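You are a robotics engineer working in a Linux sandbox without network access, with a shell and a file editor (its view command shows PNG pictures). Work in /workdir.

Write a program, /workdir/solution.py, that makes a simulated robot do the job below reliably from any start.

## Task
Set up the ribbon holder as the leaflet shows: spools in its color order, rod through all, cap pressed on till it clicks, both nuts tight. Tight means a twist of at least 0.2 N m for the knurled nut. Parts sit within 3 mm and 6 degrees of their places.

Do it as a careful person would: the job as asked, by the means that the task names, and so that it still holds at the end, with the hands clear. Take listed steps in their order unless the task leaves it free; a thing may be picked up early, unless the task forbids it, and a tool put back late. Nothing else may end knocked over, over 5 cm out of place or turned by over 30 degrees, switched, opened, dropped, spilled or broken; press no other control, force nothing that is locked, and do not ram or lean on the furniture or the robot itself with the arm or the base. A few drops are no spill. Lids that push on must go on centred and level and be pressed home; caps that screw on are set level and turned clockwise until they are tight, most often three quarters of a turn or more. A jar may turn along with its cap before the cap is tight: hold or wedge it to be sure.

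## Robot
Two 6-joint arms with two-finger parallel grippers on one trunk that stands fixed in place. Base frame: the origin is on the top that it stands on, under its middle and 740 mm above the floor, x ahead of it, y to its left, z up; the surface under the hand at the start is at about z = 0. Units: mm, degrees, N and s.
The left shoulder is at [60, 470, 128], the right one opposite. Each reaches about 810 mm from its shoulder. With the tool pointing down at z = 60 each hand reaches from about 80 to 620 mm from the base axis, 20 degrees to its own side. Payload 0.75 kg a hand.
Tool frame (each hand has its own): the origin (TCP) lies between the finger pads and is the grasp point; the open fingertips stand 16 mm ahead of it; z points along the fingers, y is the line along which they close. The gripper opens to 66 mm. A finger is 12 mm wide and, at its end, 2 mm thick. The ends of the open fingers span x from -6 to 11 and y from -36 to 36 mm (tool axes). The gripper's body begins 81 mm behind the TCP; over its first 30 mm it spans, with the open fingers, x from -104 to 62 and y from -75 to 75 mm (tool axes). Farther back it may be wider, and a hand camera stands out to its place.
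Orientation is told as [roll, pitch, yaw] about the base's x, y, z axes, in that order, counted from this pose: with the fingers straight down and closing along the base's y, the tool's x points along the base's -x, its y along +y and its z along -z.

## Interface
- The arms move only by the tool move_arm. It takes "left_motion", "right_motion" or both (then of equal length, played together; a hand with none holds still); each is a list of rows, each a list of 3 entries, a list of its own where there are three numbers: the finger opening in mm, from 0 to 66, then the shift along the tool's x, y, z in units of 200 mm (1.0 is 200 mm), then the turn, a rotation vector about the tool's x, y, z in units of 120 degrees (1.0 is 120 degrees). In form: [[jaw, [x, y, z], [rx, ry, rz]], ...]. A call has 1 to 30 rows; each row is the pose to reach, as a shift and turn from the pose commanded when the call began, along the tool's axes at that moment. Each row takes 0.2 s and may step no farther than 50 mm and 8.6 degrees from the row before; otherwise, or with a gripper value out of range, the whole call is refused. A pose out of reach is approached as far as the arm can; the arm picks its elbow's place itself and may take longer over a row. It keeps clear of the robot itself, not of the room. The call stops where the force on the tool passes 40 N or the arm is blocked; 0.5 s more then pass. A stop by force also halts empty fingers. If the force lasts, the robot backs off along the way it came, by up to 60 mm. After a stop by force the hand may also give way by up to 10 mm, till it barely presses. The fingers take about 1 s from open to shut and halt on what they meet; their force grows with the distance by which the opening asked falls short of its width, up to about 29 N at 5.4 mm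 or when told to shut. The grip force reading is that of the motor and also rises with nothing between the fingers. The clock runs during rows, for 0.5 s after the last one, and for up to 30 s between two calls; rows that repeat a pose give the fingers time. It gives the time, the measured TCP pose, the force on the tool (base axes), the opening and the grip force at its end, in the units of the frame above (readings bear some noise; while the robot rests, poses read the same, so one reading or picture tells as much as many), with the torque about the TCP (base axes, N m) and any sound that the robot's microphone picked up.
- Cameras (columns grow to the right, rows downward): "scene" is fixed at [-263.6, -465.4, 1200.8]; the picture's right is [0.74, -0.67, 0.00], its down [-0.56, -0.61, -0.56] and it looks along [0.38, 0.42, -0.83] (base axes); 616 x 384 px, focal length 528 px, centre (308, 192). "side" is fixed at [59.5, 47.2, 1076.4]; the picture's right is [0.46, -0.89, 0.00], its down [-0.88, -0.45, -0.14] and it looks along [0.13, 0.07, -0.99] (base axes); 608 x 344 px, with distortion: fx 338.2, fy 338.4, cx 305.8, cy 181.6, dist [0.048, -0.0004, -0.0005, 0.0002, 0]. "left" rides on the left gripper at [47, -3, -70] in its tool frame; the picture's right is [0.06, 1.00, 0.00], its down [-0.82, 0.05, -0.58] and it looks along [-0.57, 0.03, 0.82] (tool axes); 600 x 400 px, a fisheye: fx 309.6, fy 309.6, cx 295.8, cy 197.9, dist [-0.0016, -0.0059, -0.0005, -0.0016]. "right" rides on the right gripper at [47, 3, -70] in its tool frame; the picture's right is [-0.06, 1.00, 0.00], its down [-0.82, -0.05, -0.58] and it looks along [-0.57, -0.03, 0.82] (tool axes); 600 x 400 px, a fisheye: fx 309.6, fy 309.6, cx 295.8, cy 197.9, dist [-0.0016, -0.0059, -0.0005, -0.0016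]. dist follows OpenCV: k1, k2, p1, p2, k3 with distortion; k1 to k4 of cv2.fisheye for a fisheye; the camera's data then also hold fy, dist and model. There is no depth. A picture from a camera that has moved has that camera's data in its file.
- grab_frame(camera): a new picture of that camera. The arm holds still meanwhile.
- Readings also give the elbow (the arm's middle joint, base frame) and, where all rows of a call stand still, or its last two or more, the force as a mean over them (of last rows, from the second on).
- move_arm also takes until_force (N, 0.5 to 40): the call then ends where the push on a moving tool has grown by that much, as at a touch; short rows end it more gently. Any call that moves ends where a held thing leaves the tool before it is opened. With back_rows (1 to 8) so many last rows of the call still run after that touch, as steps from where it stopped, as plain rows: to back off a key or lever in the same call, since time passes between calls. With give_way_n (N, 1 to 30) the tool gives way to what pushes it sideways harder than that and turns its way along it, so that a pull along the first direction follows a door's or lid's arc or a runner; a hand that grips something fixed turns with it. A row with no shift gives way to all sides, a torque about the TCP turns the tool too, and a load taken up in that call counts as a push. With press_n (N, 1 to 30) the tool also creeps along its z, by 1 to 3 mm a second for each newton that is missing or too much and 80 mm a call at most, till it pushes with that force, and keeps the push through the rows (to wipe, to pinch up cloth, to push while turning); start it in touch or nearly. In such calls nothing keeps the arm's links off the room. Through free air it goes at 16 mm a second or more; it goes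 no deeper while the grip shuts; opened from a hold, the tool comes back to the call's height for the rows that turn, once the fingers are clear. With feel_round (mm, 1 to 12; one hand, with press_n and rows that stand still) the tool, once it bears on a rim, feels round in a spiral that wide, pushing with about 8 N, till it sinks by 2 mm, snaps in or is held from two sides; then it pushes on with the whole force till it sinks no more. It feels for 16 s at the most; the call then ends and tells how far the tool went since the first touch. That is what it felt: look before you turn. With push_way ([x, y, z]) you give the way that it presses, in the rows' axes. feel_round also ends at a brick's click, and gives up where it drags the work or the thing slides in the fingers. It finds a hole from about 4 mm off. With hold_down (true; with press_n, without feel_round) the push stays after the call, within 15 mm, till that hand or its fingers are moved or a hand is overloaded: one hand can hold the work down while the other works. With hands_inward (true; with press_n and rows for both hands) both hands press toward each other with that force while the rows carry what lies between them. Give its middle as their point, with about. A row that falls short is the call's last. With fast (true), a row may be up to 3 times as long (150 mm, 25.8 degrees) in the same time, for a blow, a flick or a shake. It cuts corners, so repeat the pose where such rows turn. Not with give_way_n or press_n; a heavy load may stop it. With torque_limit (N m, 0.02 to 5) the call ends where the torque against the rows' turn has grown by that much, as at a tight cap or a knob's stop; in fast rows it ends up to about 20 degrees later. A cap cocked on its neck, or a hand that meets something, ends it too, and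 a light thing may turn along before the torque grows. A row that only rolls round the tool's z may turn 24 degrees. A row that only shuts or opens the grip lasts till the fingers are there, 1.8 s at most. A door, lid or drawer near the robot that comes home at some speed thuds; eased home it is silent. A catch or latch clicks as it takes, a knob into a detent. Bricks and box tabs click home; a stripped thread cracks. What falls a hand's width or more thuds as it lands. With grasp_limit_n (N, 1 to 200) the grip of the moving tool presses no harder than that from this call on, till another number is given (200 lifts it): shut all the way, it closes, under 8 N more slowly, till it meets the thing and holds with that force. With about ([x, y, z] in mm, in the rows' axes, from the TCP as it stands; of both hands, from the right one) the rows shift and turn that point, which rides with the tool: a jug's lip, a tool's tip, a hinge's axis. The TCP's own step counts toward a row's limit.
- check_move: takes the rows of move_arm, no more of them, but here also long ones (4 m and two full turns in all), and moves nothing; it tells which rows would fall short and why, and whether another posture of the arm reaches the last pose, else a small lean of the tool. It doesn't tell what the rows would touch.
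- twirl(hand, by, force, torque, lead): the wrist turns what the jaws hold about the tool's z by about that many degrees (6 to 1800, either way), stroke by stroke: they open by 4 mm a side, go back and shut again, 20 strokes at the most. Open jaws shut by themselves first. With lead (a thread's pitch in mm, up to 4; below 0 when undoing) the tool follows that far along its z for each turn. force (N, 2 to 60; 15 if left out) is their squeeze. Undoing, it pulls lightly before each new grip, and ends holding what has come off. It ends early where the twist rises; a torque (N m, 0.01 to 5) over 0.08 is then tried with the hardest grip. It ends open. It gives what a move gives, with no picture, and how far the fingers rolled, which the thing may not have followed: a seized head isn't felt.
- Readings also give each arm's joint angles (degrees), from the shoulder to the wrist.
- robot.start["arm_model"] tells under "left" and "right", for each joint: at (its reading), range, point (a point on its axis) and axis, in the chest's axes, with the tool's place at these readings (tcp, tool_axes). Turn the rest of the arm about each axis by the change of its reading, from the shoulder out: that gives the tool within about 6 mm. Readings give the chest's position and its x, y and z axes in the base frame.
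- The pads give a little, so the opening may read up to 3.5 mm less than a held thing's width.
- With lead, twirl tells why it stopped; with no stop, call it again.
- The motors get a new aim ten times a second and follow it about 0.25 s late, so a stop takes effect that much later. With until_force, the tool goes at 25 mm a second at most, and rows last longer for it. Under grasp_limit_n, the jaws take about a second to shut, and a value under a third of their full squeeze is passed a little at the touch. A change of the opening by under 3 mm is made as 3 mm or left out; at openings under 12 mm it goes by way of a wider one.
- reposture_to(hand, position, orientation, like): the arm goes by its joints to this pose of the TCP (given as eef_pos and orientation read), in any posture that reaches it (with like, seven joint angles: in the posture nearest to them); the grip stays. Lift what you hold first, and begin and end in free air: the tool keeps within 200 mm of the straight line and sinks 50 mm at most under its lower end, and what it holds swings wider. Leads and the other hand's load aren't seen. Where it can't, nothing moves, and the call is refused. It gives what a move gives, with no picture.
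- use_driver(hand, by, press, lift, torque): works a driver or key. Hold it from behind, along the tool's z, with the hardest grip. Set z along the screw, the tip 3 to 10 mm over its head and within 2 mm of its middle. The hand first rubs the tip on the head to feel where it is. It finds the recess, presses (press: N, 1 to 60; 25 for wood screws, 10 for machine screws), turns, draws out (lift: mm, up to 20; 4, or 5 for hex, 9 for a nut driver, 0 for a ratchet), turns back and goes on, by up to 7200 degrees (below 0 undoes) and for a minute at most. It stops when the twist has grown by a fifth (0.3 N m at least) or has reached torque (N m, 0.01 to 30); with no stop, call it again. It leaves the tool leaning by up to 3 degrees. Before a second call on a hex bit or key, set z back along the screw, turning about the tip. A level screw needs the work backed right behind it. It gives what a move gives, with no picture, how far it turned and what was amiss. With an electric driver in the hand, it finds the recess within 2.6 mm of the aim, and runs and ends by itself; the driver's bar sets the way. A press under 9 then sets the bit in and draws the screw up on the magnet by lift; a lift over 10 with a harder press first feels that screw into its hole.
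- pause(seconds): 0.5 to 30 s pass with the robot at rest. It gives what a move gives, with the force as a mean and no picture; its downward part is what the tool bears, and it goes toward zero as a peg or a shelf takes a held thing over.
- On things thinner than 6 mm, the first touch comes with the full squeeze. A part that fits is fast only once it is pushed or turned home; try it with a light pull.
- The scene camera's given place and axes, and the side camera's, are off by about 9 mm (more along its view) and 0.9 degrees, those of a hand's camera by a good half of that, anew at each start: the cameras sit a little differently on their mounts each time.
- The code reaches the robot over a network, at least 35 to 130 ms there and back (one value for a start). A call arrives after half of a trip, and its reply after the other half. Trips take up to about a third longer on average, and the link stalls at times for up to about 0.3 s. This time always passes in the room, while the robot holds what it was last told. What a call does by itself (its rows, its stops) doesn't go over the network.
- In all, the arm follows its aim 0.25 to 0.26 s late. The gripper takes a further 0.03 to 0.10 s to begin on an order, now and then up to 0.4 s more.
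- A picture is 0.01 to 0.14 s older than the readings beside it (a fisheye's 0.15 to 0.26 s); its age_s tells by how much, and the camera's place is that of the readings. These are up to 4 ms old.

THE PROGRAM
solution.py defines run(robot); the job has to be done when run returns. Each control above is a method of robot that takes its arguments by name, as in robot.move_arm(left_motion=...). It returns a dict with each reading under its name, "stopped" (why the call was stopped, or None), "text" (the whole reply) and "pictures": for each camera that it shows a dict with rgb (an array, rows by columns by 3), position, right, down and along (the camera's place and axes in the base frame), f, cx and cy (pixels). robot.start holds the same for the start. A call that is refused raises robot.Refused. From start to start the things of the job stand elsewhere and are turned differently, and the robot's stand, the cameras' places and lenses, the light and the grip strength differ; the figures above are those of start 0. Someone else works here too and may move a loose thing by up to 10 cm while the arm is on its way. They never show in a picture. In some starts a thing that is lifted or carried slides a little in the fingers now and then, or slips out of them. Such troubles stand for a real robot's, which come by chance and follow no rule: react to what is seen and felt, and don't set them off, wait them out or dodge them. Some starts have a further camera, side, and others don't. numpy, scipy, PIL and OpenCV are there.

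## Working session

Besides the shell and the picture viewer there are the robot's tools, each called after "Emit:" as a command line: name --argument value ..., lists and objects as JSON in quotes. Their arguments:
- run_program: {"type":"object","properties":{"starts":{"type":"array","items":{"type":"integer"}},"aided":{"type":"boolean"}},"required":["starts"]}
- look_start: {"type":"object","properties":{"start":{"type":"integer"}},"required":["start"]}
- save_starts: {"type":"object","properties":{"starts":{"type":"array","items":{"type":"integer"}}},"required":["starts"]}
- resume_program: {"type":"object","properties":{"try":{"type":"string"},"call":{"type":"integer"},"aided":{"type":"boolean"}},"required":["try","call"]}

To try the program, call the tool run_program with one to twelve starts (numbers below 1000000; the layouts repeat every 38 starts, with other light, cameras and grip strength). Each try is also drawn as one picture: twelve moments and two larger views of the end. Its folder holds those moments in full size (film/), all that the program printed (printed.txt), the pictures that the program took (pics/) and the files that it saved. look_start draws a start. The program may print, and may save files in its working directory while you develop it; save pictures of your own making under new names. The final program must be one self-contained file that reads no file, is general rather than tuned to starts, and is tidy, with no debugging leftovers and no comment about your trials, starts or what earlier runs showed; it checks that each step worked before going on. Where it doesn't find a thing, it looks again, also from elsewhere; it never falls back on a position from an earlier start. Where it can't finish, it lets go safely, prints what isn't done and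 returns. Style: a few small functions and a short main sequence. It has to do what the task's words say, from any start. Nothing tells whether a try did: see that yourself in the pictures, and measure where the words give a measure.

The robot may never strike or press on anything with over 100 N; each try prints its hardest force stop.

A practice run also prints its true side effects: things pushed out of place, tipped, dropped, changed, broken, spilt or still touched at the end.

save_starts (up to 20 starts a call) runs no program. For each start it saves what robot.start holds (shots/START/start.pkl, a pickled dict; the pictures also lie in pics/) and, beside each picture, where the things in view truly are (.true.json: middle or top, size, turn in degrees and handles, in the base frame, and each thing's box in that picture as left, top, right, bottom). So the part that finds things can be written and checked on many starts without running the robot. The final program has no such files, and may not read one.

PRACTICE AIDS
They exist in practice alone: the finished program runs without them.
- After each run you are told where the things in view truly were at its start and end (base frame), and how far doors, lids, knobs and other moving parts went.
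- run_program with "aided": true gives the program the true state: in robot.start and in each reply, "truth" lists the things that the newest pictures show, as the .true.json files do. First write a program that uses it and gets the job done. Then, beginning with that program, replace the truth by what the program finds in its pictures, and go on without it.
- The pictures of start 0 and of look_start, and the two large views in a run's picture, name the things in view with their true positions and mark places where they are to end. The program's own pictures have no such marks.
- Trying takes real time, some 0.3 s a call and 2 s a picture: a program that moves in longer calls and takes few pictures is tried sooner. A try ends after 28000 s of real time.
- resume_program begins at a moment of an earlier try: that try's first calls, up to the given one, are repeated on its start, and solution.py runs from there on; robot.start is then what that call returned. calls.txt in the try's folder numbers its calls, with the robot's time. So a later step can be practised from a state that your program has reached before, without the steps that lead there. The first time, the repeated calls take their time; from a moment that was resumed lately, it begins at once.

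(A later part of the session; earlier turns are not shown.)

```bash
cd /workdir; cat src/a_geometry.py src/b_shapes.py src/c_parts.py
```

```text
from functools import lru_cache

import cv2
import numpy as np
from scipy.ndimage import gaussian_filter1d
from scipy.spatial import ConvexHull
from scipy.spatial.transform import Rotation

# ---------------------------------------------------------------- poses (4 x 4; mm and degrees)

X, Y, Z = np.eye(3)
DOWN = np.diag([-1.0, 1.0, -1.0, 1.0])


def pose(shift=(0, 0, 0), turn=(0, 0, 0)):
    """The pose with this position and rotation vector."""
    result = np.eye(4)
    result[:3, :3] = cv2.Rodrigues(np.radians(np.asarray(turn, float)))[0]
    result[:3, 3] = shift
    return result


def twist(frame):
    """Position and rotation vector of a pose, as six numbers."""
    return np.r_[frame[:3, 3], Rotation.from_matrix(frame[:3, :3]).as_rotvec(degrees=True)]


def inv(frame):
    return np.linalg.inv(frame)


def apply(frame, points):
    return np.asarray(points, float) @ frame[:3, :3].T + frame[:3, 3]


def unit(vector):
    return vector / (np.linalg.norm(vector, axis=-1, keepdims=True) + 1e-12)


def norm(vector):
    return float(np.linalg.norm(vector))


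def shifted(frame, shift):
    return pose(shift) @ frame


def heading(vector):
    return float(np.degrees(np.arctan2(vector[1], vector[0])))


def wrap(angle, period=360):
    return (angle + period / 2) % period - period / 2


def angle_between(a, b):
    return float(np.degrees(np.arccos(np.clip(unit(a) @ unit(b), -1, 1))))


# ---------------------------------------------------------------- shapes


def box(xs, ys, zs):
    return np.array([[x, y, z] for x in xs for y in ys for z in zs], float)


def circle(radius, sides=32):
    angles = np.arange(sides) * 2 * np.pi / sides
    return radius * np.c_[np.cos(angles), np.sin(angles)]


def lathe(axis, profile, at=(0, 0, 0), sides=32):
    """Corners of a convex body of revolution; profile lists (place along the axis, radius)."""
    return np.vstack([np.insert(circle(radius, sides), axis, place, axis=1) for place, radius in profile]) + at


def plate(half_width, ys, bottom, top, top_radius, bottom_radius=0.0):
    """Corners of an upright plate across y, with rounded corners."""
    arc = circle(1.0, 16)[:5]
    outline = np.vstack([[half_width - top_radius, top - top_radius] + arc * top_radius,
                         [half_width - bottom_radius, bottom + bottom_radius] + arc * [1, -1] * bottom_radius])
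    return np.array([[side * x, y, z] for x, z in outline for side in (-1, 1) for y in ys])


def hull_edges(corners):
    """Face planes of a convex body, and its edges as (start, end, one face's normal, the other's)."""
    hull = ConvexHull(corners)
    edges = []
    for face, (triangle, others) in enumerate(zip(hull.simplices, hull.neighbors)):
        for k, other in enumerate(others):
            first, second = hull.equations[[face, other], :3]
            if other > face and first @ second < 0.9999:
                edges.append([*corners[np.delete(triangle, k)], first, second])
    return np.unique(hull.equations.round(6), axis=0), np.array(edges)


def rim_edges(axis, side, centre, radius):
    """The edges round the mouth of a hole in a face that looks along side * axis."""
    ring = lathe(axis, [(0, radius)], sides=16 if radius < 8 else 32)
    after = np.roll(ring, -1, axis=0)
    normal = np.tile(np.eye(3)[axis] * side, (len(ring), 1))
    scale = radius / norm(ring[0] + after[0]) * 2
    return np.stack([ring * scale + centre, after * scale + centre, normal, -unit(ring + after)], axis=1)


def along_edges(edges, step):
    """Points spread along edges, and the edge of each."""
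    counts = np.maximum(1, np.linalg.norm(edges[:, 1] - edges[:, 0], axis=1) / step).astype(int)
    part = np.concatenate([(np.arange(n) + 0.5) / n for n in counts])[:, None]
    index = np.repeat(np.arange(len(edges)), counts)
    return edges[index, 0] + part * (edges[index, 1] - edges[index, 0]), index


class Shape:
    """A rigid thing of convex bodies, with points along its edges; those of blank bodies are not looked for."""

    def __init__(self, colour, bodies, holes=(), blank=(), step=2.0):
        self.colour = colour
        self.solids, outlines = zip(*[hull_edges(body) for body in (*bodies, *blank)])
        self.corners = np.vstack([*bodies, *blank])
        self.skin = np.vstack([self.corners, along_edges(np.vstack(outlines), 4)[0]])
        self.bounds = self.corners.min(0), self.corners.max(0)
        rims = [rim_edges(*hole) for hole in holes]
        edges = np.vstack([*outlines[:len(bodies)], *rims])
        points, index = along_edges(edges, step)
        start, end, first, second = edges[index].transpose(1, 0, 2)
        of_hole, aside = index >= len(edges) - sum(map(len, rims)), 0.3 * unit(first - second)
        keep = of_hole | (np.minimum(self.distances(points + aside), self.distances(points - aside)) > -0.01)
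        self.points, self.tangents = points[keep], unit(end - start)[keep]
        self.faces, self.of_hole = np.stack([first, second], axis=1)[keep], of_hole[keep]
        self.sharp = (self.faces[:, 0] * self.faces[:, 1]).sum(1) < 0.8

    def distances(self, points):
        """How far points are outside the shape, at least."""
        return np.min([(points @ planes[:, :3].T + planes[:, 3]).max(1) for planes in self.solids], axis=0)

    def depth(self, eye, rays):
        """How far each ray goes from the eye, in its own lengths, until it meets the shape."""
        nearest = np.full(len(rays), np.inf)
        for planes in self.solids:
            slope = rays @ planes[:, :3].T
            reach = -(planes[:, :3] @ eye + planes[:, 3]) / np.where(np.abs(slope) < 1e-9, 1e-9, slope)
            enter = np.where(slope < -1e-9, reach, 0).max(1)
            leave = np.where(slope < -1e-9, np.inf, reach).min(1)
            nearest = np.minimum(nearest, np.where(enter < leave, enter, np.inf))
        return nearest



def gap(first, second, enough=15.0):
    """The least distance between two things, each a shape and its pose; below zero if they overlap."""
    least = enough
    for (shape, frame), (other, other_frame) in ((first, second), (second, first)):
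        points = apply(inv(other_frame) @ frame, shape.skin)
        points = points[((points > other.bounds[0] - enough) & (points < other.bounds[1] + enough)).all(1)]
        least = min(least, other.distances(points).min(initial=enough))
    return least

# ---------------------------------------------------------------- the parts
# The holder's frame lies on the table under the rod's middle; y runs along the rod, the studs stand at -x.

TABLE, FLOOR, RAIL_TOP, ROD_HEIGHT, WALL_TOP = -1.3, 10.0, 24.1, 39.0, 59.0
WALL_IN, WALL_OUT, PITCH = 93.15, 101.2, 38.0
STUD_X, STUD_Y, COLLAR_TOP, STUD_TOP = -77.7, 82.2, 19.0, 39.0


def make_holder():
    bodies, blank, holes = [box((-98.3, 42.1), (-WALL_OUT, WALL_OUT), (0, FLOOR))], [], []
    for side in (-1, 1):
        bodies += [plate(42.1, (side * WALL_IN, side * WALL_OUT), FLOOR - 1, WALL_TOP, 8.4),
                   box((-87.2, -63.4), (side * 100, side * 123.2), (0, 1.5)),
                   box((side * 35.2, side * 42.1), (-94, 94), (FLOOR - 1, RAIL_TOP))]
        bodies += [box((side * 26.25, side * 36), (bay * PITCH - 16.55, bay * PITCH + 16.55), (FLOOR - 1, RAIL_TOP))
                   for bay in range(-2, 3)]
        blank += [lathe(2, [(FLOOR, 8), (COLLAR_TOP, 8)], (STUD_X, side * STUD_Y, 0), 12),
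                  lathe(2, [(FLOOR, 3.2), (STUD_TOP, 3.2)], (STUD_X, side * STUD_Y, 0), 8)]
        holes += [(1, side, (0, side * WALL_OUT, ROD_HEIGHT), 5.45), (1, -side, (0, side * WALL_IN, ROD_HEIGHT), 5.45)]
    return Shape('holder', bodies, holes, blank, step=2.5)


def finger_pair(opening, outline):
    """Two bodies; the outline lists corners of a finger's inner face as (x, z, thickness)."""
    return [np.array([[x, side * (opening / 2 + y), z] for x, z, thick in outline for y in (0, thick)])
            for side in (-1, 1)]


@lru_cache
def make_fingers(opening):
    """Both fingers in the tool's frame."""
    tips = finger_pair(opening, ((-1.3, 15.9, 1.5), (8.6, 15.9, 1.5), (22.3, -40, 17.3), (-11.4, -40, 17.3)))
    roots = finger_pair(opening - 1, ((-13, -34, 20), (23, -34, 20), (34, -50, 20), (34, -66, 20), (-20, -66, 20)))
    return Shape('dark', tips, blank=roots, step=1.0)


def spins(axis, step):
    return [pose(turn=axis * angle) for angle in range(0, 360, step)]


def grip(centre, closing, tilt=0.0):
    """A tool pose in a part's frame: down on it, closing along a level heading, tilted about that line."""
    return pose(centre, Z * (closing - 90)) @ DOWN @ pose(turn=Y * tilt)


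class Kind:
    """A kind of part.

    rests: ways to lie, each a pose over the ground with what then carries the part
    yaws, area: the headings to try, and the size of the patch of its first colour that gives it away
    symmetries: turns that leave it the same
    grips: tool poses in its frame, each with the width between the fingers and a cost
    rough: the shape as it looks from afar"""

    def __init__(self, name, shape, rests, yaws, area, symmetries, grips, rough=None):
        self.name, self.shape, self.rests, self.yaws, self.area = name, shape, rests, yaws, area
        self.symmetries, self.grips, self.rough = symmetries, grips, rough or shape


def lying(height, turn=(0, 0, 0), support=None):
    return pose(Z * height, turn), support and Shape('wood', [box(*support)])


def make_spool(colour):
    discs = [lathe(1, [(start, radius), (end, radius)], sides=40)
             for start, end, radius in ((-14.1, -12.8, 28), (-12.8, 12.8, 27), (12.8, 14.1, 28))]
    rings = [(1, side, (0, side * 14.1, 0), radius) for side in (-1, 1) for radius in (11.4, 13.5, 25.85)]
    shape = Shape(f'{colour} white', discs, rings)
    rough = Shape(colour, discs[1:2], [(1, side, (0, side * 12.8, 0), 11.8) for side in (-1, 1)])
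    rests = [lying(33, support=((-30, 30), (-28, 28), (-33, -19))), lying(28), lying(14, X * 90)]
    grips = [(grip((0, 0, 0), 0, tilt) @ pose((-3, 0, -8)), 56, abs(tilt)) for tilt in (0, -45, 45)]
    grips += [(grip((0, 0, 20), 90) @ pose(-X * 3), 28, 30)]
    return Kind(f'{colour} spool', shape, rests, range(0, 180, 12), (500, 4500),
                [a @ b for a in spins(Y, 10) for b in spins(Z, 180)], grips, rough=rough)


HOLDER = make_holder()
HAND = Shape('dark', [box((-18, 18), (-76, 76), (-95, -68)), box((18, 64), (-14, 14), (-88, -64)),
                      box((-114, -30), (-33, 33), (-132, -84)), box((-40, 40), (-40, 40), (-220, -92))], step=50)
LEAFLET = Shape('white', [np.array([[x, y, z] for x, z in ((0, 0), (193, 0), (152, 265)) for y in (-210, 210)])], step=5)
SPOOLS = {colour: make_spool(colour) for colour in ('red', 'orange', 'yellow', 'green', 'blue')}
DIVIDER = Kind(
    'divider',
    Shape('white', [plate(34.6, (-2.1, 2.1), -28, 16, 7.5, 1)], [(1, s, (0, s * 2.1, 0), 7.2) for s in (-1, 1)], step=1.5),
    [lying(33, support=((-30, 30), (-17, 17), (-33, -17))), lying(2, X * 90)], range(0, 180, 6), (150, 9000),
    spins(Z, 180),
    [(grip((0, 0, 8), 90, tilt) @ pose((-3, 0, -6)), 4, 0) for tilt in (0, -15, 15, -30, 30)])
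ROD = Kind(
    'rod',
    Shape('dark white steel', [lathe(1, [(-11.5, 9.9), (-10.5, 10.8), (11.3, 10.8)]),
                         lathe(1, [(10, 4.85), (221, 4.85), (230.3, 2.4)], sides=24)]),
    [lying(22, support=((-16, 16), (20, 195), (-22, 2))), lying(11, X * -1.6)], range(0, 360, 3), (250, 1200),
    spins(Y, 10),
    [(grip((0, 0, 0), 180, tilt) @ pose((-3, 0, -7)), 22, cost) for tilt, cost in ((-15, 35), (-25, 0), (-35, 0), (-45, 0), (-55, 0))])
CAP = Kind(
    'cap',
    Shape('dark', [lathe(1, [(-11.7, 11.3), (9.8, 11.3), (11.7, 9.8)])], [(1, -1, (0, -11.7, 0), 5.5)], step=1),
    [lying(11), lying(12, X * -90)], range(-90, 90, 15), (250, 1200),
    spins(Y, 10),
    [(grip((0, 0, 0), closing, tilt) @ pose((-3, 0, -8)), 22, cost)
     for closing, cost in ((180, 0), (0, 40)) for tilt in (0, -20, 20, -45, 45)])
BAR = Kind(
    'guide bar',
    Shape('pink', [box((-9, 9), (-97.1, 97.1), (-5.4, 5.4))],
          [(2, side, (0, end * STUD_Y, side * 5.4), 3.55) for side in (-1, 1) for end in (-1, 1)]),
    [lying(5.5), lying(9, Y * 90)], range(0, 180, 3), (1000, 6500),
    [a @ b for a in spins(Y, 180) for b in spins(Z, 180)],
    [(grip((0, along, -2.5), 180, tilt) @ pose(-Z * (16 + abs(tilt) / 8)), 18, abs(along - 20) / 4)
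     for along in (20, 0, 45, -25, -50) for tilt in (0, -15, 15, -30, 30)])
NUT = Kind(
    'nut',
    Shape('brass', [lathe(2, [(-4.3, 13.25), (4.3, 13.25)])], [(2, 1, (0, 0, 4.3), 3.1)],
          blank=[lathe(2, [(-8.7, 6), (-4, 6)], sides=8)], step=1),
    [lying(8.7)], [0], (250, 1200),
    spins(Z, 15),
    [(grip((0, 0, -5), 90, tilt) @ pose(-Z * (16 + abs(tilt) / 8)), 26.5, tilt * 5) for tilt in (0, 20, 40)])
```

```bash
cd /workdir; cat src/e_arm.py
```

```text
# ---------------------------------------------------------------- an arm

JOINTS = [0, 1, 3, 4, 5, 6]
OPEN = 66.0
FRICTION = np.array([0.17, 1.0, 0.55, 0.13, 0.22, 0.2])  # how far each joint trails its command
HOLDER_NEAR = np.array([345.0, 110.0, 0.0])


class Trouble(Exception):
    """A step did not work."""


def rotation_of(columns, position):
    frame = pose(position)
    frame[:3, :3] = Rotation.from_matrix(np.transpose(columns)).as_matrix()
    return frame


class Arm:
    """One arm, with its joint errors, its friction and its camera's place."""

    def __init__(self, robot, side):
        self.robot, self.side = robot, side
        model = robot.start['arm_model'][side]
        self.chest = rotation_of(robot.start['chest axes'], robot.start['chest position'])
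        self.axes, self.points = unit(np.array(model['axis'])[JOINTS]), np.array(model['point'])[JOINTS]
        self.rest, self.limits = np.array(model['at'])[JOINTS], np.array(model['range'])[JOINTS].T
        self.home = rotation_of(model['tool_axes'], model['tcp'])
        self.base = pose(-HOLDER_NEAR)
        self.offsets = np.zeros(6)
        self.friction, self.bias = FRICTION.copy(), np.zeros(6)
        self.jaw, self.thing, self.held = OPEN, None, None
        self.note(robot.start)
        self.command = self.angles.copy()
        data = robot.start['pictures'][side]
        camera = rotation_of([data['right'], data['down'], data['along']], data['position'])
        self.mount = inv(self.forward(self.angles)) @ self.base @ camera
        self.gains = table_gains(data['rgb'])

    def chain(self, angles):
        """The tool's pose at these joint angles, and how it moves per degree of each joint."""
        frame, axes, points = self.base @ self.chest, [], []
        for axis, point, change in zip(self.axes, self.points, angles - self.rest):
            turn = pose(turn=axis * change)
            turn[:3, 3] = point - turn[:3, :3] @ point
            frame = frame @ turn
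            axes.append(frame[:3, :3] @ axis)
            points.append(apply(frame, point))
        frame = frame @ self.home
        return frame, np.c_[np.radians(np.cross(axes, frame[:3, 3] - np.array(points))), axes].T

    def forward(self, angles):
        return self.chain(angles)[0]

    def solve(self, goal, angles):
        """Joint angles for a pose, found from the given ones; None if it is out of reach."""
        for _ in range(40):
            frame, slopes = self.chain(angles)
            miss = np.r_[goal[:3, 3] - frame[:3, 3], twist(goal @ inv(frame))[3:]]
            if norm(miss) < 0.002:
                return angles
            step = np.linalg.solve(slopes.T @ slopes + 1e-4 * np.eye(6), slopes.T @ miss)
            angles = angles + step / max(1.0, np.abs(step[:5]).max() / 15)
            angles[2] = max(angles[2], 4.0)
        return None

    def posture(self, goal, margin=8):
        """Joint angles for a true pose, well inside their ranges; None if there are none."""
        offset = apply(inv(self.base @ self.chest), goal[:3, 3]) - self.points[1]
        swing = self.rest[0] + self.axes[0, 2] * wrap(heading(offset) - heading(self.points[4] - self.points[1]))
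        angles = self.solve(goal, np.array([swing, 15, 80, 0, 80, 0]))
        if angles is None:
            return None
        angles[5] = wrap(angles[5])
        slack = np.minimum(angles - self.offsets - self.limits[0], self.limits[1] - angles + self.offsets)
        return angles if slack.min() > margin and slack[2] > 2 * margin and angles[4] > 15 else None

    def note(self, reply):
        self.reply = reply
        turn = Rotation.from_euler('xyz', reply[f'{self.side}_orientation'], degrees=True).as_rotvec(degrees=True)
        read = np.array(reply[f'{self.side}_joint angles'])[JOINTS]
        frame, slopes = self.chain(read)
        told = self.base @ pose(reply[f'{self.side}_eef_pos'], turn) @ DOWN
        miss = np.r_[told[:3, 3] - frame[:3, 3], twist(told @ inv(frame))[3:]]
        weights = np.repeat([1 / 0.13, 1 / 0.04], 3) ** 2
        self.angles = read + np.linalg.solve(slopes.T * weights @ slopes + np.eye(6) / 0.035 ** 2,
                                             slopes.T * weights @ miss)
        self.opening = reply[f'{self.side}_opening']
        self.force = np.array(reply[f'{self.side}_force'])

    @property
    def shoulder(self):
        return apply(self.base @ self.chest, self.points[1])

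    @property
    def tool(self):
        """Where the tool truly is."""
        return self.forward(self.angles + self.offsets)

    def rows(self, commands):
        start = inv(self.forward(self.command))
        steps = [twist(start @ self.forward(command)) for command in commands]
        return {f'{self.side}_motion': [[self.jaw, (step[:3] / 200).tolist(), (step[3:] / 120).tolist()] for step in steps]}

    def play(self, commands, **options):
        """Sends a list of joint commands as rows of move_arm."""
        for first in range(0, len(commands), 30):
            batch = commands[first:first + 30]
            self.note(self.robot.move_arm(**self.rows(batch), **options))
            self.command = self.angles + self.bias if self.reply['stopped'] else batch[-1]
            if self.reply['stopped']:
                log('STOPPED', self.side, self.reply['stopped'])
                return

    def path(self, start, goal, speed):
        """True joint angles, row by row, along a straight line; big turns go the way the wrist allows."""
        frame = self.forward(start)
        change = twist(inv(frame) @ goal)
        swings = norm(change[3:]) > 25 or norm(change[:3]) > 200
        end = self.posture(goal, 3) if swings else self.solve(goal, start)
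        if end is None:
            raise Trouble(f'the {self.side} arm does not reach {goal[:3, 3].round()}')
        turn = np.abs(end - start)[3:].max() if swings else 0
        count = int(np.ceil(max(norm(change[:3]) / speed, norm(change[3:]) / 6, turn / 6, 1)))
        route = []
        for part in np.arange(1, count + 1) / count:
            between = start + part * (end - start)
            waypoint = self.forward(between) if swings else frame @ pose(turn=part * change[3:])
            waypoint[:3, 3] = frame[:3, 3] + part * (goal[:3, 3] - frame[:3, 3])
            exact = self.solve(waypoint, between)
            route.append(between if exact is None else exact)
        return route

    def route(self, goals, speed=30):
        """Joint readings, row by row, from here through true poses."""
        route = [self.angles + self.offsets]
        for goal in goals:
            route += self.path(route[-1], goal, speed)
        return np.array(route) - self.offsets

    def accepts(self, route):
        """Whether the robot would follow a route without coming too near itself."""
        rows = self.rows(route[np.linspace(0, len(route) - 1, 31).round().astype(int)[1:]] + self.bias)
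        return 'every row is in reach' in self.robot.check_move(**rows)['text']

    def drive(self, route, learn=True, **options):
        """Follows joint readings, with each command ahead by the joint's friction, which it learns in free air."""
        anchor, push, commands = route[0], np.zeros(6), []
        for angles in route[1:]:
            moves = np.abs(angles - anchor) > 0.1
            anchor, push = np.where(moves, angles, anchor), np.where(moves, np.sign(angles - anchor), push)
            commands.append(angles + self.bias + push * self.friction)
        self.play(self.bridged(commands + commands[-1:]), **options)
        if learn and not self.reply['stopped']:
            miss = np.clip(route[-1] - self.angles, -1, 1) * np.abs(push)
            far = np.ptp(route, axis=0)[:3].max() > 5
            self.bias += (0.5 if far else 0.3) * miss
            self.friction = np.clip(self.friction + 0.12 * miss * push, 0.4 * FRICTION, 1.7 * FRICTION)

    def move(self, *goals, speed=30, **options):
        """Takes the tool through true poses; speed is mm a row."""
        self.drive(self.route(goals, speed), **options)

    def run_up(self, goal, back, tolerance=1.0, tries=3):
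        """Comes to a pose in free air from some way back, again while it misses that line."""
        for _ in range(tries):
            self.move(shifted(goal, back), goal, speed=4)
            if norm(np.cross(self.tool[:3, 3] - goal[:3, 3], unit(back))) < tolerance:
                break
        log('  run up', _ + 1, self.tool[:3, 3] - goal[:3, 3])

    def bridged(self, commands):
        """The commands, with more put in wherever a step is too long for one row."""
        result = [self.command]
        for command in commands:
            step = twist(inv(self.forward(result[-1])) @ self.forward(command))
            count = int(max(norm(step[:3]) / 45, norm(step[3:]) / 8)) + 1
            result += list(np.linspace(result[-1], command, count + 1)[1:])
        return result[1:]

    def restart(self, goal=None):
        """Goes to a pose in free air by an absolute order, so that the commanded pose is known again."""
        angles = (self.angles if goal is None else self.posture(goal, 3) - self.offsets) + self.bias
        frame = inv(self.base) @ self.forward(angles)
        turn = Rotation.from_matrix((frame @ DOWN)[:3, :3]).as_euler('xyz', degrees=True)
        self.note(self.robot.reposture_to(hand=self.side, position=frame[:3, 3].tolist(), orientation=turn.tolist(),
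                                          like=np.insert(angles, 2, 0).tolist()))
        self.command = angles

    def set_jaw(self, opening):
        self.jaw = float(np.clip(opening, 0, OPEN))
        self.play([self.command] * 2)

    def settle(self, seconds=0.6):
        self.note(self.robot.pause(seconds=seconds))

    def look(self):
        self.settle()
        data = self.robot.grab_frame(camera=self.side)['pictures'][self.side]
        return self.picture(data)

    def picture(self, data):
        """A picture of this hand's camera, with the fingers masked."""
        picture = Picture(data, self.tool @ self.mount, self.gains)
        picture.clear *= 1 - picture.covered(make_fingers(max(round(self.opening), 1)), self.tool)
        return picture
```

```bash
cd /workdir; cat src/d_vision.py src/f_calib.py
```

```text
# ---------------------------------------------------------------- pictures

# hue from, hue to, least and most saturation, least and most brightness (the table's is 1)
COLOURS = {
    'holder': (105, 165, 0.12, 0.6, 0.12, 9),
    'pink': (320, 355, 0.2, 0.7, 0.2, 9),
    'brass': (33, 52, 0.58, 2, 0.15, 1.3),
    'white': (5, 80, 0.025, 0.38, 0.45, 9),
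    'dark': (0, 360, -1, 0.3, -1, 0.53),
    'steel': (0, 360, -1, 0.045, -1, 9),
    'red': (348, 372, 0.4, 2, 0.2, 9),
    'orange': (13, 28, 0.58, 2, 0.5, 9),
    'yellow': (36, 58, 0.45, 2, 0.3, 9),
    'green': (112, 165, 0.36, 2, 0.15, 9),
    'blue': (203, 235, 0.36, 2, 0.2, 9),
}
TABLE_RGB = np.array([0.92, 0.98, 1.0])


def ramp(value, edge, width):
    return np.clip((value - edge) / width + 0.5, 0, 1)


class Picture:
    """A hand camera's picture, white-balanced, with the camera's pose and what hides parts of it."""

    def __init__(self, data, frame, gains):
        self.data, self.frame, self.hiding = data, frame, []
        self.rgb = data['rgb'].astype(np.float32) * np.float32(gains)
        shades = self.rgb[::3, ::3].reshape(-1, 3) / TABLE_RGB
        table = shades[(np.ptp(shades, axis=1) < 0.07 * shades[:, 1]) & (shades[:, 1] > 0.45), 1]
        if len(table) > 1500:
            self.rgb /= np.median(table)
        self.hsv = cv2.cvtColor(cv2.GaussianBlur(self.rgb, (0, 0), 0.8), cv2.COLOR_RGB2HSV)
        self.focal = np.array([data['f'], data['fy']])
        self.centre = np.array([data['cx'], data['cy']])
        self.masks = {}
        self.clear = np.zeros(self.rgb.shape[:2], np.float32)
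        cv2.circle(self.clear, tuple(self.centre.astype(int).tolist()), int(self.focal[0]) - 4, 1.0, -1)
        cv2.rectangle(self.clear, (0, 0), (self.clear.shape[1] - 1, self.clear.shape[0] - 1), 0.0, 7)

    def bend(self, angle):
        return angle * (1 + sum(k * angle ** (2 * n + 2) for n, k in enumerate(self.data['dist'])))

    def project(self, points):
        local = apply(inv(self.frame), points)
        radius = np.hypot(local[..., 0], local[..., 1]) + 1e-9
        angle = np.minimum(np.arctan2(radius, local[..., 2]), 1.4)
        return local[..., :2] * (self.bend(angle) / radius)[..., None] * self.focal + self.centre

    def rays(self, pixels):
        offset = (np.asarray(pixels, float) - self.centre) / self.focal
        angle = bent = np.linalg.norm(offset, axis=-1, keepdims=True)
        for _ in range(4):
            angle = angle + bent - self.bend(angle)
        return np.concatenate([unit(offset) * np.sin(angle), np.cos(angle)], axis=-1) @ self.frame[:3, :3].T

    def at_height(self, pixels, height):
        rays = self.rays(pixels)
        return self.frame[:3, 3] + rays * (height - self.frame[2, 3]) / np.minimum(rays[..., 2:], -1e-3)

    def slant(self, points):
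        """The angle from the vertical at which the camera sees points."""
        return np.degrees(np.arccos(unit(self.frame[:3, 3] - points)[..., 2]))

    def covered(self, shape, frame):
        """Which pixels a shape covers."""
        rows, columns = self.clear.shape
        rays = self.rays(np.mgrid[1.5:columns:4, 1.5:rows:4].T.reshape(-1, 2)) @ frame[:3, :3]
        hit = np.isfinite(shape.depth(apply(inv(frame), self.frame[:3, 3]), rays))
        return cv2.dilate(cv2.resize(np.float32(hit).reshape(-1, columns // 4), (columns, rows)), None, iterations=2)

    def shows(self, pixels):
        return sample(self.clear, pixels) > 0.6

    def unhidden(self, points, things):
        """Which points lie behind none of the things."""
        free = np.ones(len(points), bool)
        for shape, frame in things:
            eye = apply(inv(frame), self.frame[:3, 3])
            free[free] = shape.depth(eye, apply(inv(frame), points[free]) - eye) > 0.995
        return free

    def mask(self, colour):
        """How well each pixel matches a colour, from 0 to 1."""
        if ' ' in colour and colour not in self.masks:
            self.masks[colour] = np.max([self.mask(each) for each in colour.split()], axis=0)
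        if colour not in self.masks:
            hue, saturation, value = cv2.split(self.hsv)
            low, high, pale, deep, dim, bright = COLOURS[colour]
            fits = ramp(saturation, pale, 0.02 + 0.2 * abs(pale)) * ramp(-saturation, -deep, 0.08)
            fits *= ramp(value, dim, 0.1) * ramp(-value, -bright, 0.15)
            if high - low < 360:
                fits *= ramp(-np.abs(wrap(hue - (low + high) / 2)), (low - high) / 2, 8)
            self.masks[colour] = fits.astype(np.float32)
        return self.masks[colour]


def sample(image, pixels):
    if pixels.size == 0:
        return np.zeros(pixels.shape[:-1] + image.shape[2:], np.float32)
    grid = np.float32(pixels).reshape(-1, pixels.shape[-2], 2)
    values = cv2.remap(image, grid, None, cv2.INTER_LINEAR, borderMode=cv2.BORDER_REPLICATE)
    return values.reshape(pixels.shape[:-1] + image.shape[2:])


# ---------------------------------------------------------------- fitting shapes to edges


def visible_edges(picture, shape, frame, outline_only):
    """Edge points that should show: their indices, pixels, outward normals and which lie on the outline."""
    eye = apply(inv(frame), picture.frame[:3, 3])
    facing = (shape.faces * unit(eye - shape.points)[:, None]).sum(2)
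    contour = (facing.prod(1) < 0) & (facing.max(1) > 0.12 * shape.sharp) & ~shape.of_hole
    crease = shape.sharp & (facing.min(1) > 0.2) | shape.of_hole & (facing[:, 0] > 0.2)
    index = np.flatnonzero(contour if outline_only else contour | crease)
    index = index[picture.unhidden(apply(frame, shape.points[index]), [(shape, frame)])]
    points = apply(frame, shape.points[index])
    pixels = picture.project(points)
    along = unit(picture.project(points + 0.1 * shape.tangents[index] @ frame[:3, :3].T) - pixels)
    normals = along[:, ::-1] * [1, -1]
    outward = picture.project(points + 0.1 * shape.faces[index].sum(1) @ frame[:3, :3].T) - pixels
    normals *= np.sign((normals * outward).sum(1))[:, None]
    beyond = picture.rays(pixels + 3 * normals) @ frame[:3, :3]
    outline = contour[index] & np.isinf(shape.depth(eye, beyond))
    keep = outline if outline_only else np.ones(len(index), bool)
    return index[keep], pixels[keep], normals[keep], outline[keep]


def match_edges(picture, shape, frame, reach):
    """Looks up to reach pixels across each edge; returns points, pixels found, normals and weights."""
    coarse = reach > 5
    edges = visible_edges(picture, shape, frame, coarse)
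    seen = picture.shows(edges[1]) & picture.unhidden(apply(frame, shape.points[edges[0]]), picture.hiding)
    index, pixels, normals, outline = (part[seen] for part in edges)
    if len(index) == 0:
        return np.zeros((0, 3)), pixels, normals, np.zeros(0)
    stride = 1.0 if coarse else 0.5
    steps = np.arange(-reach - 3, reach + 3.1, stride)
    lines = pixels[:, None] + steps[:, None] * normals[:, None]
    fits = sample(picture.mask(shape.colour), lines)
    before, after = np.roll(fits, int(2.5 / stride), 1), np.roll(fits, -int(2.5 / stride), 1)
    if coarse:
        strength = -gaussian_filter1d(fits, 1.5, axis=1, order=1) * 0.5
    else:
        along = normals[:, None, ::-1] * [1, -1]
        colours = sum(sample(picture.rgb, lines + k * along) for k in (-1.2, 0, 1.2)) / 3
        slope = gaussian_filter1d(colours, 1.4, axis=1, order=1) / stride
        grey = slope.mean(2)
        strength = np.sqrt(grey ** 2 + 3 * ((slope - grey[..., None]) ** 2).sum(2))
    peak = (strength >= np.roll(strength, 1, 1)) & (strength > np.roll(strength, -1, 1)) & (np.abs(steps) <= reach)
    gate = np.where(outline[:, None], np.clip(1.5 * (before - after), 0, 1), np.maximum(before, after))
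    score = np.minimum(strength, 0.12) * gate * peak * picture.shows(lines)
    rows, best = np.arange(len(index)), np.clip((score * np.exp(-(steps / reach) ** 2)).argmax(1), 1, len(steps) - 2)
    low, top, high = (strength[rows, best + k] for k in (-1, 0, 1))
    offset = steps[best] + stride * np.clip(0.5 * (high - low) / (2 * top - low - high + 1e-9), -1, 1)
    return shape.points[index], pixels + offset[:, None] * normals, normals, ramp(score[rows, best], 0.035, 0.05)


def edge_system(picture, matches, frame, pivot):
    """Edge misses in pixels, and how they change as the thing moves about the pivot."""
    local, found, normals, _ = matches
    points = apply(frame, local)
    pixels = picture.project(points)
    pull = np.stack([((picture.project(points + 0.01 * axis) - pixels) * normals).sum(1) * 100
                     for axis in pivot[:3, :3].T], axis=1)
    turn = np.cross(apply(inv(pivot), points), pull) * np.pi / 180
    return ((found - pixels) * normals).sum(1), np.c_[pull, turn]


class Fit:
    """A fitted pose, the share of edges that agree with it, their number and what they tell about it."""

    def __init__(self, frame, share, count, information):
        self.frame, self.share, self.count, self.information = frame, share, count, information


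def fit(shape, pictures, guess, sigma, reaches=(12, 8, 4, 3, 2), pivot=None):
    """Moves a shape from a guess onto its edges; sigma is the guess's doubt along and about the pivot's axes."""
    pivot = guess if pivot is None else pivot
    offset, prior, change = inv(pivot) @ guess, np.diag(1.0 / np.square(sigma)), np.zeros(6)
    for reach in reaches:
        matches = [match_edges(picture, shape, pivot @ offset, reach) for picture in pictures]
        trust = np.concatenate([match[3] for match in matches])
        for scale in (0.6, 0.35, 0.25):
            systems = [edge_system(p, m, pivot @ offset, pivot) for p, m in zip(pictures, matches)]
            miss, slope = (np.concatenate(part) for part in zip(*systems))
            weight = trust / (1 + (miss / (scale * reach)) ** 2) ** 2 / max(1.0, reach / 3) ** 2
            information = slope.T @ (slope * weight[:, None])
            step = np.linalg.solve(information + prior, slope.T @ (weight * miss) - prior @ change)
            change += step
            pivot = pivot @ pose(step[:3], step[3:])
    agree = int(((np.abs(miss) < 1.0) & (trust > 0.3)).sum())
    return Fit(pivot @ offset, agree / max(1, len(miss)), agree, information)


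def outline_scores(shape, picture, frame, shifts):
    """For each shift of a pose: how well the outline frames the shape's colour, and how much of it shows."""
    index, _, normals, _ = visible_edges(picture, shape, frame, True)
    if len(index) < 8:
        return np.zeros((2, len(shifts)))
    some = slice(None, None, 1 + len(index) // 70)
    pixels = picture.project(apply(frame, shape.points[index[some]]) + shifts[:, None])
    mask, shown = picture.mask(shape.colour), picture.shows(pixels)
    contrast = sum(sample(mask, pixels - k * normals[some]) - sample(mask, pixels + k * normals[some]) for k in (1.5, 4))
    return (contrast * shown).mean(1) / 2, shown.mean(1)


def level_grid(span, stride):
    steps = np.arange(-span, span + 0.1, stride)
    return np.array([[x, y, 0] for x in steps for y in steps])


def seek(shape, pictures, guess, shifts, yaws=(0,), most=1):
    """The shifts and turns of a guess, apart from each other, whose outlines best frame the shape's colour."""
    frames = [pose(guess[:3, 3], Z * yaw) @ shifted(guess, -guess[:3, 3]) for yaw in yaws]
    scores = np.array([sum(outline_scores(shape, picture, frame, shifts)[0] for picture in pictures)
                       for frame in frames])
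    best = []
    while len(best) < most and (not best or scores.max() > 0.2):
        turn, place = np.unravel_index(scores.argmax(), scores.shape)
        best.append(shifted(frames[turn], shifts[place]))
        scores[:, np.linalg.norm(shifts - shifts[place], axis=1) < 25] = -1
    return best


def blobs(picture, colour, height):
    """For each patch of a colour, the 3 mm cells that it would cover if it lay at that height."""
    mask = cv2.morphologyEx(np.uint8(picture.mask(colour) * picture.clear > 0.5), cv2.MORPH_OPEN, np.ones((3, 3)))
    count, labels = cv2.connectedComponents(cv2.morphologyEx(mask, cv2.MORPH_CLOSE, np.ones((7, 7))))
    for label in range(1, count):
        points = picture.at_height(np.argwhere(labels == label)[:, ::-1], height)
        points = points[picture.slant(points) < 52]
        if len(points) > 40:
            cells = np.unique((points[:, :2] / 3).round(), axis=0) * 3
            yield np.c_[cells, np.zeros(len(cells))]


def contrast(shape, pictures, frame):
    """How well a shape's outline frames its colour in the pictures, up to 1."""
    framed, shown = sum(np.ravel(outline_scores(shape, picture, frame, np.zeros((1, 3)))) for picture in pictures)
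    return framed / max(shown, 0.5)


def refit(shape, pictures, guess, doubt=5.0):
    """Fits a resting part anew; returns a score up to 1 and its pose."""
    points = apply(guess, shape.points[::5])
    pictures = [picture for picture in pictures if picture.shows(picture.project(points)).mean() > 0.4]
    pictures = sorted(pictures, key=lambda picture: picture.slant(points.mean(0)))[:2]
    if not pictures:
        return 0.0, guess
    nearest = min(norm(picture.frame[:3, 3] - guess[:3, 3]) for picture in pictures)
    reaches = [reach for reach in (30, 20, 12, 8, 6) if reach < 600 * doubt / nearest] + [4, 3, 2]
    found = fit(shape, pictures, guess, (doubt, doubt, 1, 0.3, 0.3, 8), reaches, pose(guess[:3, 3]))
    return found.share * contrast(shape, pictures, found.frame), found.frame


def sightings(kind, rest, pictures, ground):
    """Where the pictures may show a part that rests in this way, as (score, pose)."""
    patches = [(picture.slant(cells.mean(0)), picture, cells) for picture in pictures
               for cells in blobs(picture, kind.rough.colour.split()[0], rest[2, 3]) if kind.area[0] < 9 * len(cells) < kind.area[1]]
    tried = []
    for _, picture, cells in sorted(patches, key=lambda patch: patch[0]):
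        middle = cells.mean(0)
        if ground(middle) is None or sum(norm(middle - other) < 10 for other in tried) > 1:
            continue
        tried.append(middle)
        shifts = (cells - middle)[::1 + len(cells) // 300]
        for guess in seek(kind.rough, [picture], shifted(rest, middle + Z * ground(middle)), shifts, kind.yaws, 4):
            if contrast(kind.rough, [picture], guess) > 0.2:
                yield refit(kind.rough, pictures, guess)


def table_gains(rgb):
    """Gains that give the table, which fills most of a picture's upper part, its known colour."""
    pixels = np.float32(rgb[10:140, 60:540]).reshape(-1, 3) + 1
    plain = (pixels.min(1) > 0.62 * pixels.max(1)) & (pixels.max(1) > 60) & (pixels[:, 2] > 0.9 * pixels[:, 1])
    return TABLE_RGB / np.median(pixels[plain] if plain.sum() > 2000 else pixels, axis=0)



# ---------------------------------------------------------------- calibration on the holder

ORIGIN = np.eye(4)
# the tool's yaw, its lean sideways and towards the shoulder, and its distance from the holder
CALIBRATION_VIEWS = ((0, 0, 0, 190), (50, -15, 0, 130), (100, 10, 10, 150), (30, 20, 20, 110),
                     (-40, 0, 25, 170), (-90, -15, 0, 120), (-45, 15, 0, 100), (10, -10, 5, 100))
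# doubts about the base's pose, the joint readings and the camera's mount
CALIBRATION_DOUBT = np.r_[100, 100, 5, 0.7, 0.7, 20, [0.6] * 3, [3] * 3, [5] * 3, [0.5] * 3]


def hand_pose(position, yaw=0.0, lean=(0, 0, 0)):
    """The tool pointing down, turned by yaw, then leaned by a rotation vector."""
    return pose(position, lean) @ pose(turn=Z * yaw) @ DOWN


def backed(frame, distance):
    return frame @ pose(-Z * distance)


class Calibration:
    """Finds where an arm stands in the holder's frame, its joints' errors and its camera's mount."""

    def __init__(self, arm):
        self.arm, self.base, self.mount = arm, arm.base, arm.mount
        self.state, self.sightings = np.zeros(18), {}

    def adopt(self, state):
        self.arm.base = pose(state[:3], state[3:6]) @ self.base
        self.arm.offsets = state[6:12].copy()
        self.arm.mount = pose(state[12:15], state[15:]) @ self.mount

    def misses(self, state):
        self.adopt(state)
        arm, result = self.arm, [state / CALIBRATION_DOUBT]
        for angles, seen, scale in self.sightings.values():
            tool = ORIGIN if angles is None else arm.forward(angles + arm.offsets)
            result.append(scale @ twist(inv(tool @ arm.mount @ seen)))
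        return np.concatenate(result)

    def add(self, angles, picture, found, floor):
        """Takes in a sighting of the holder, or of the fingers if there are no joint angles."""
        doubt = 9 * inv(found.information + 1e-3 * np.eye(6)) + np.diag(np.repeat(floor, 3) ** 2)
        self.sightings[picture] = angles, inv(picture.frame) @ found.frame, np.linalg.cholesky(inv(doubt)).T
        for _ in range(3):
            miss = self.misses(self.state)
            slopes = np.array([self.misses(self.state + step) - miss for step in 0.01 * np.eye(18)]) * 100
            weight = np.r_[np.ones(18), 1 / np.hypot(1, miss[18:] / 3)]
            self.state -= np.linalg.solve(slopes * weight @ slopes.T, slopes * weight @ miss)
        self.adopt(self.state)

    def see_holder(self, angles, picture):
        picture.frame = self.arm.forward(angles + self.arm.offsets) @ self.arm.mount
        found = fit(HOLDER, [picture], ORIGIN, (6, 6, 6, 2, 2, 2), (20, 12, 8, 4, 3, 2))
        for span, turn in ((24, 8), (90, 24)):
            if found.share < 0.75:
                guess = seek(HOLDER, [picture], ORIGIN, level_grid(span, span / 12), np.arange(-turn, turn + 1, 4))[0]
                other = fit(HOLDER, [picture], guess, (15, 15, 15, 4, 4, 4), (20, 12, 12, 8, 4, 4, 3, 2))
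                found = max(found, other, key=lambda each: each.count)
        if found.share > 0.6 and found.count > 100:
            self.add(angles, picture, found, (0.2, 0.08))

    def see_fingers(self, picture):
        picture = Picture(picture.data, self.arm.mount, self.arm.gains)
        found = fit(make_fingers(self.arm.opening), [picture], ORIGIN, (5, 5, 5, 1, 1, 2), (30, 20, 12, 8, 4, 3, 2))
        if found.share > 0.5:
            self.add(None, picture, found, (0.3, 0.4))

    def run(self):
        arm, views = self.arm, []
        target = np.array([-20, np.sign(arm.shoulder[1]) * 25, 30])
        for yaw, sideways, least, distance in CALIBRATION_VIEWS:
            out = unit((target - arm.shoulder) * [1, 1, 0])
            yaw = heading(out) + yaw * np.sign(arm.shoulder[1])
            tools = [backed(hand_pose(target, yaw, np.cross(out, Z) * lean + out * sideways), distance)
                     for lean in range(least, 46, 5)]
            tools = [tool for tool in tools if arm.posture(tool, 12) is not None and tool[2, 3] > 105]
            if tools:
                arm.move(tools[0])
                picture = arm.look()
                views.append((arm.angles, picture))
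                self.see_holder(*views[-1])
        for angles, picture in views[:3]:
            self.see_fingers(picture)
            self.see_holder(angles, picture)
        if sum(picture in self.sightings for _, picture in views) < 4:
            raise Trouble(f'the {arm.side} camera does not find the holder')
        log(len(self.sightings), self.state, 'rms', np.sqrt((self.misses(self.state)[18:] ** 2).mean()))
```

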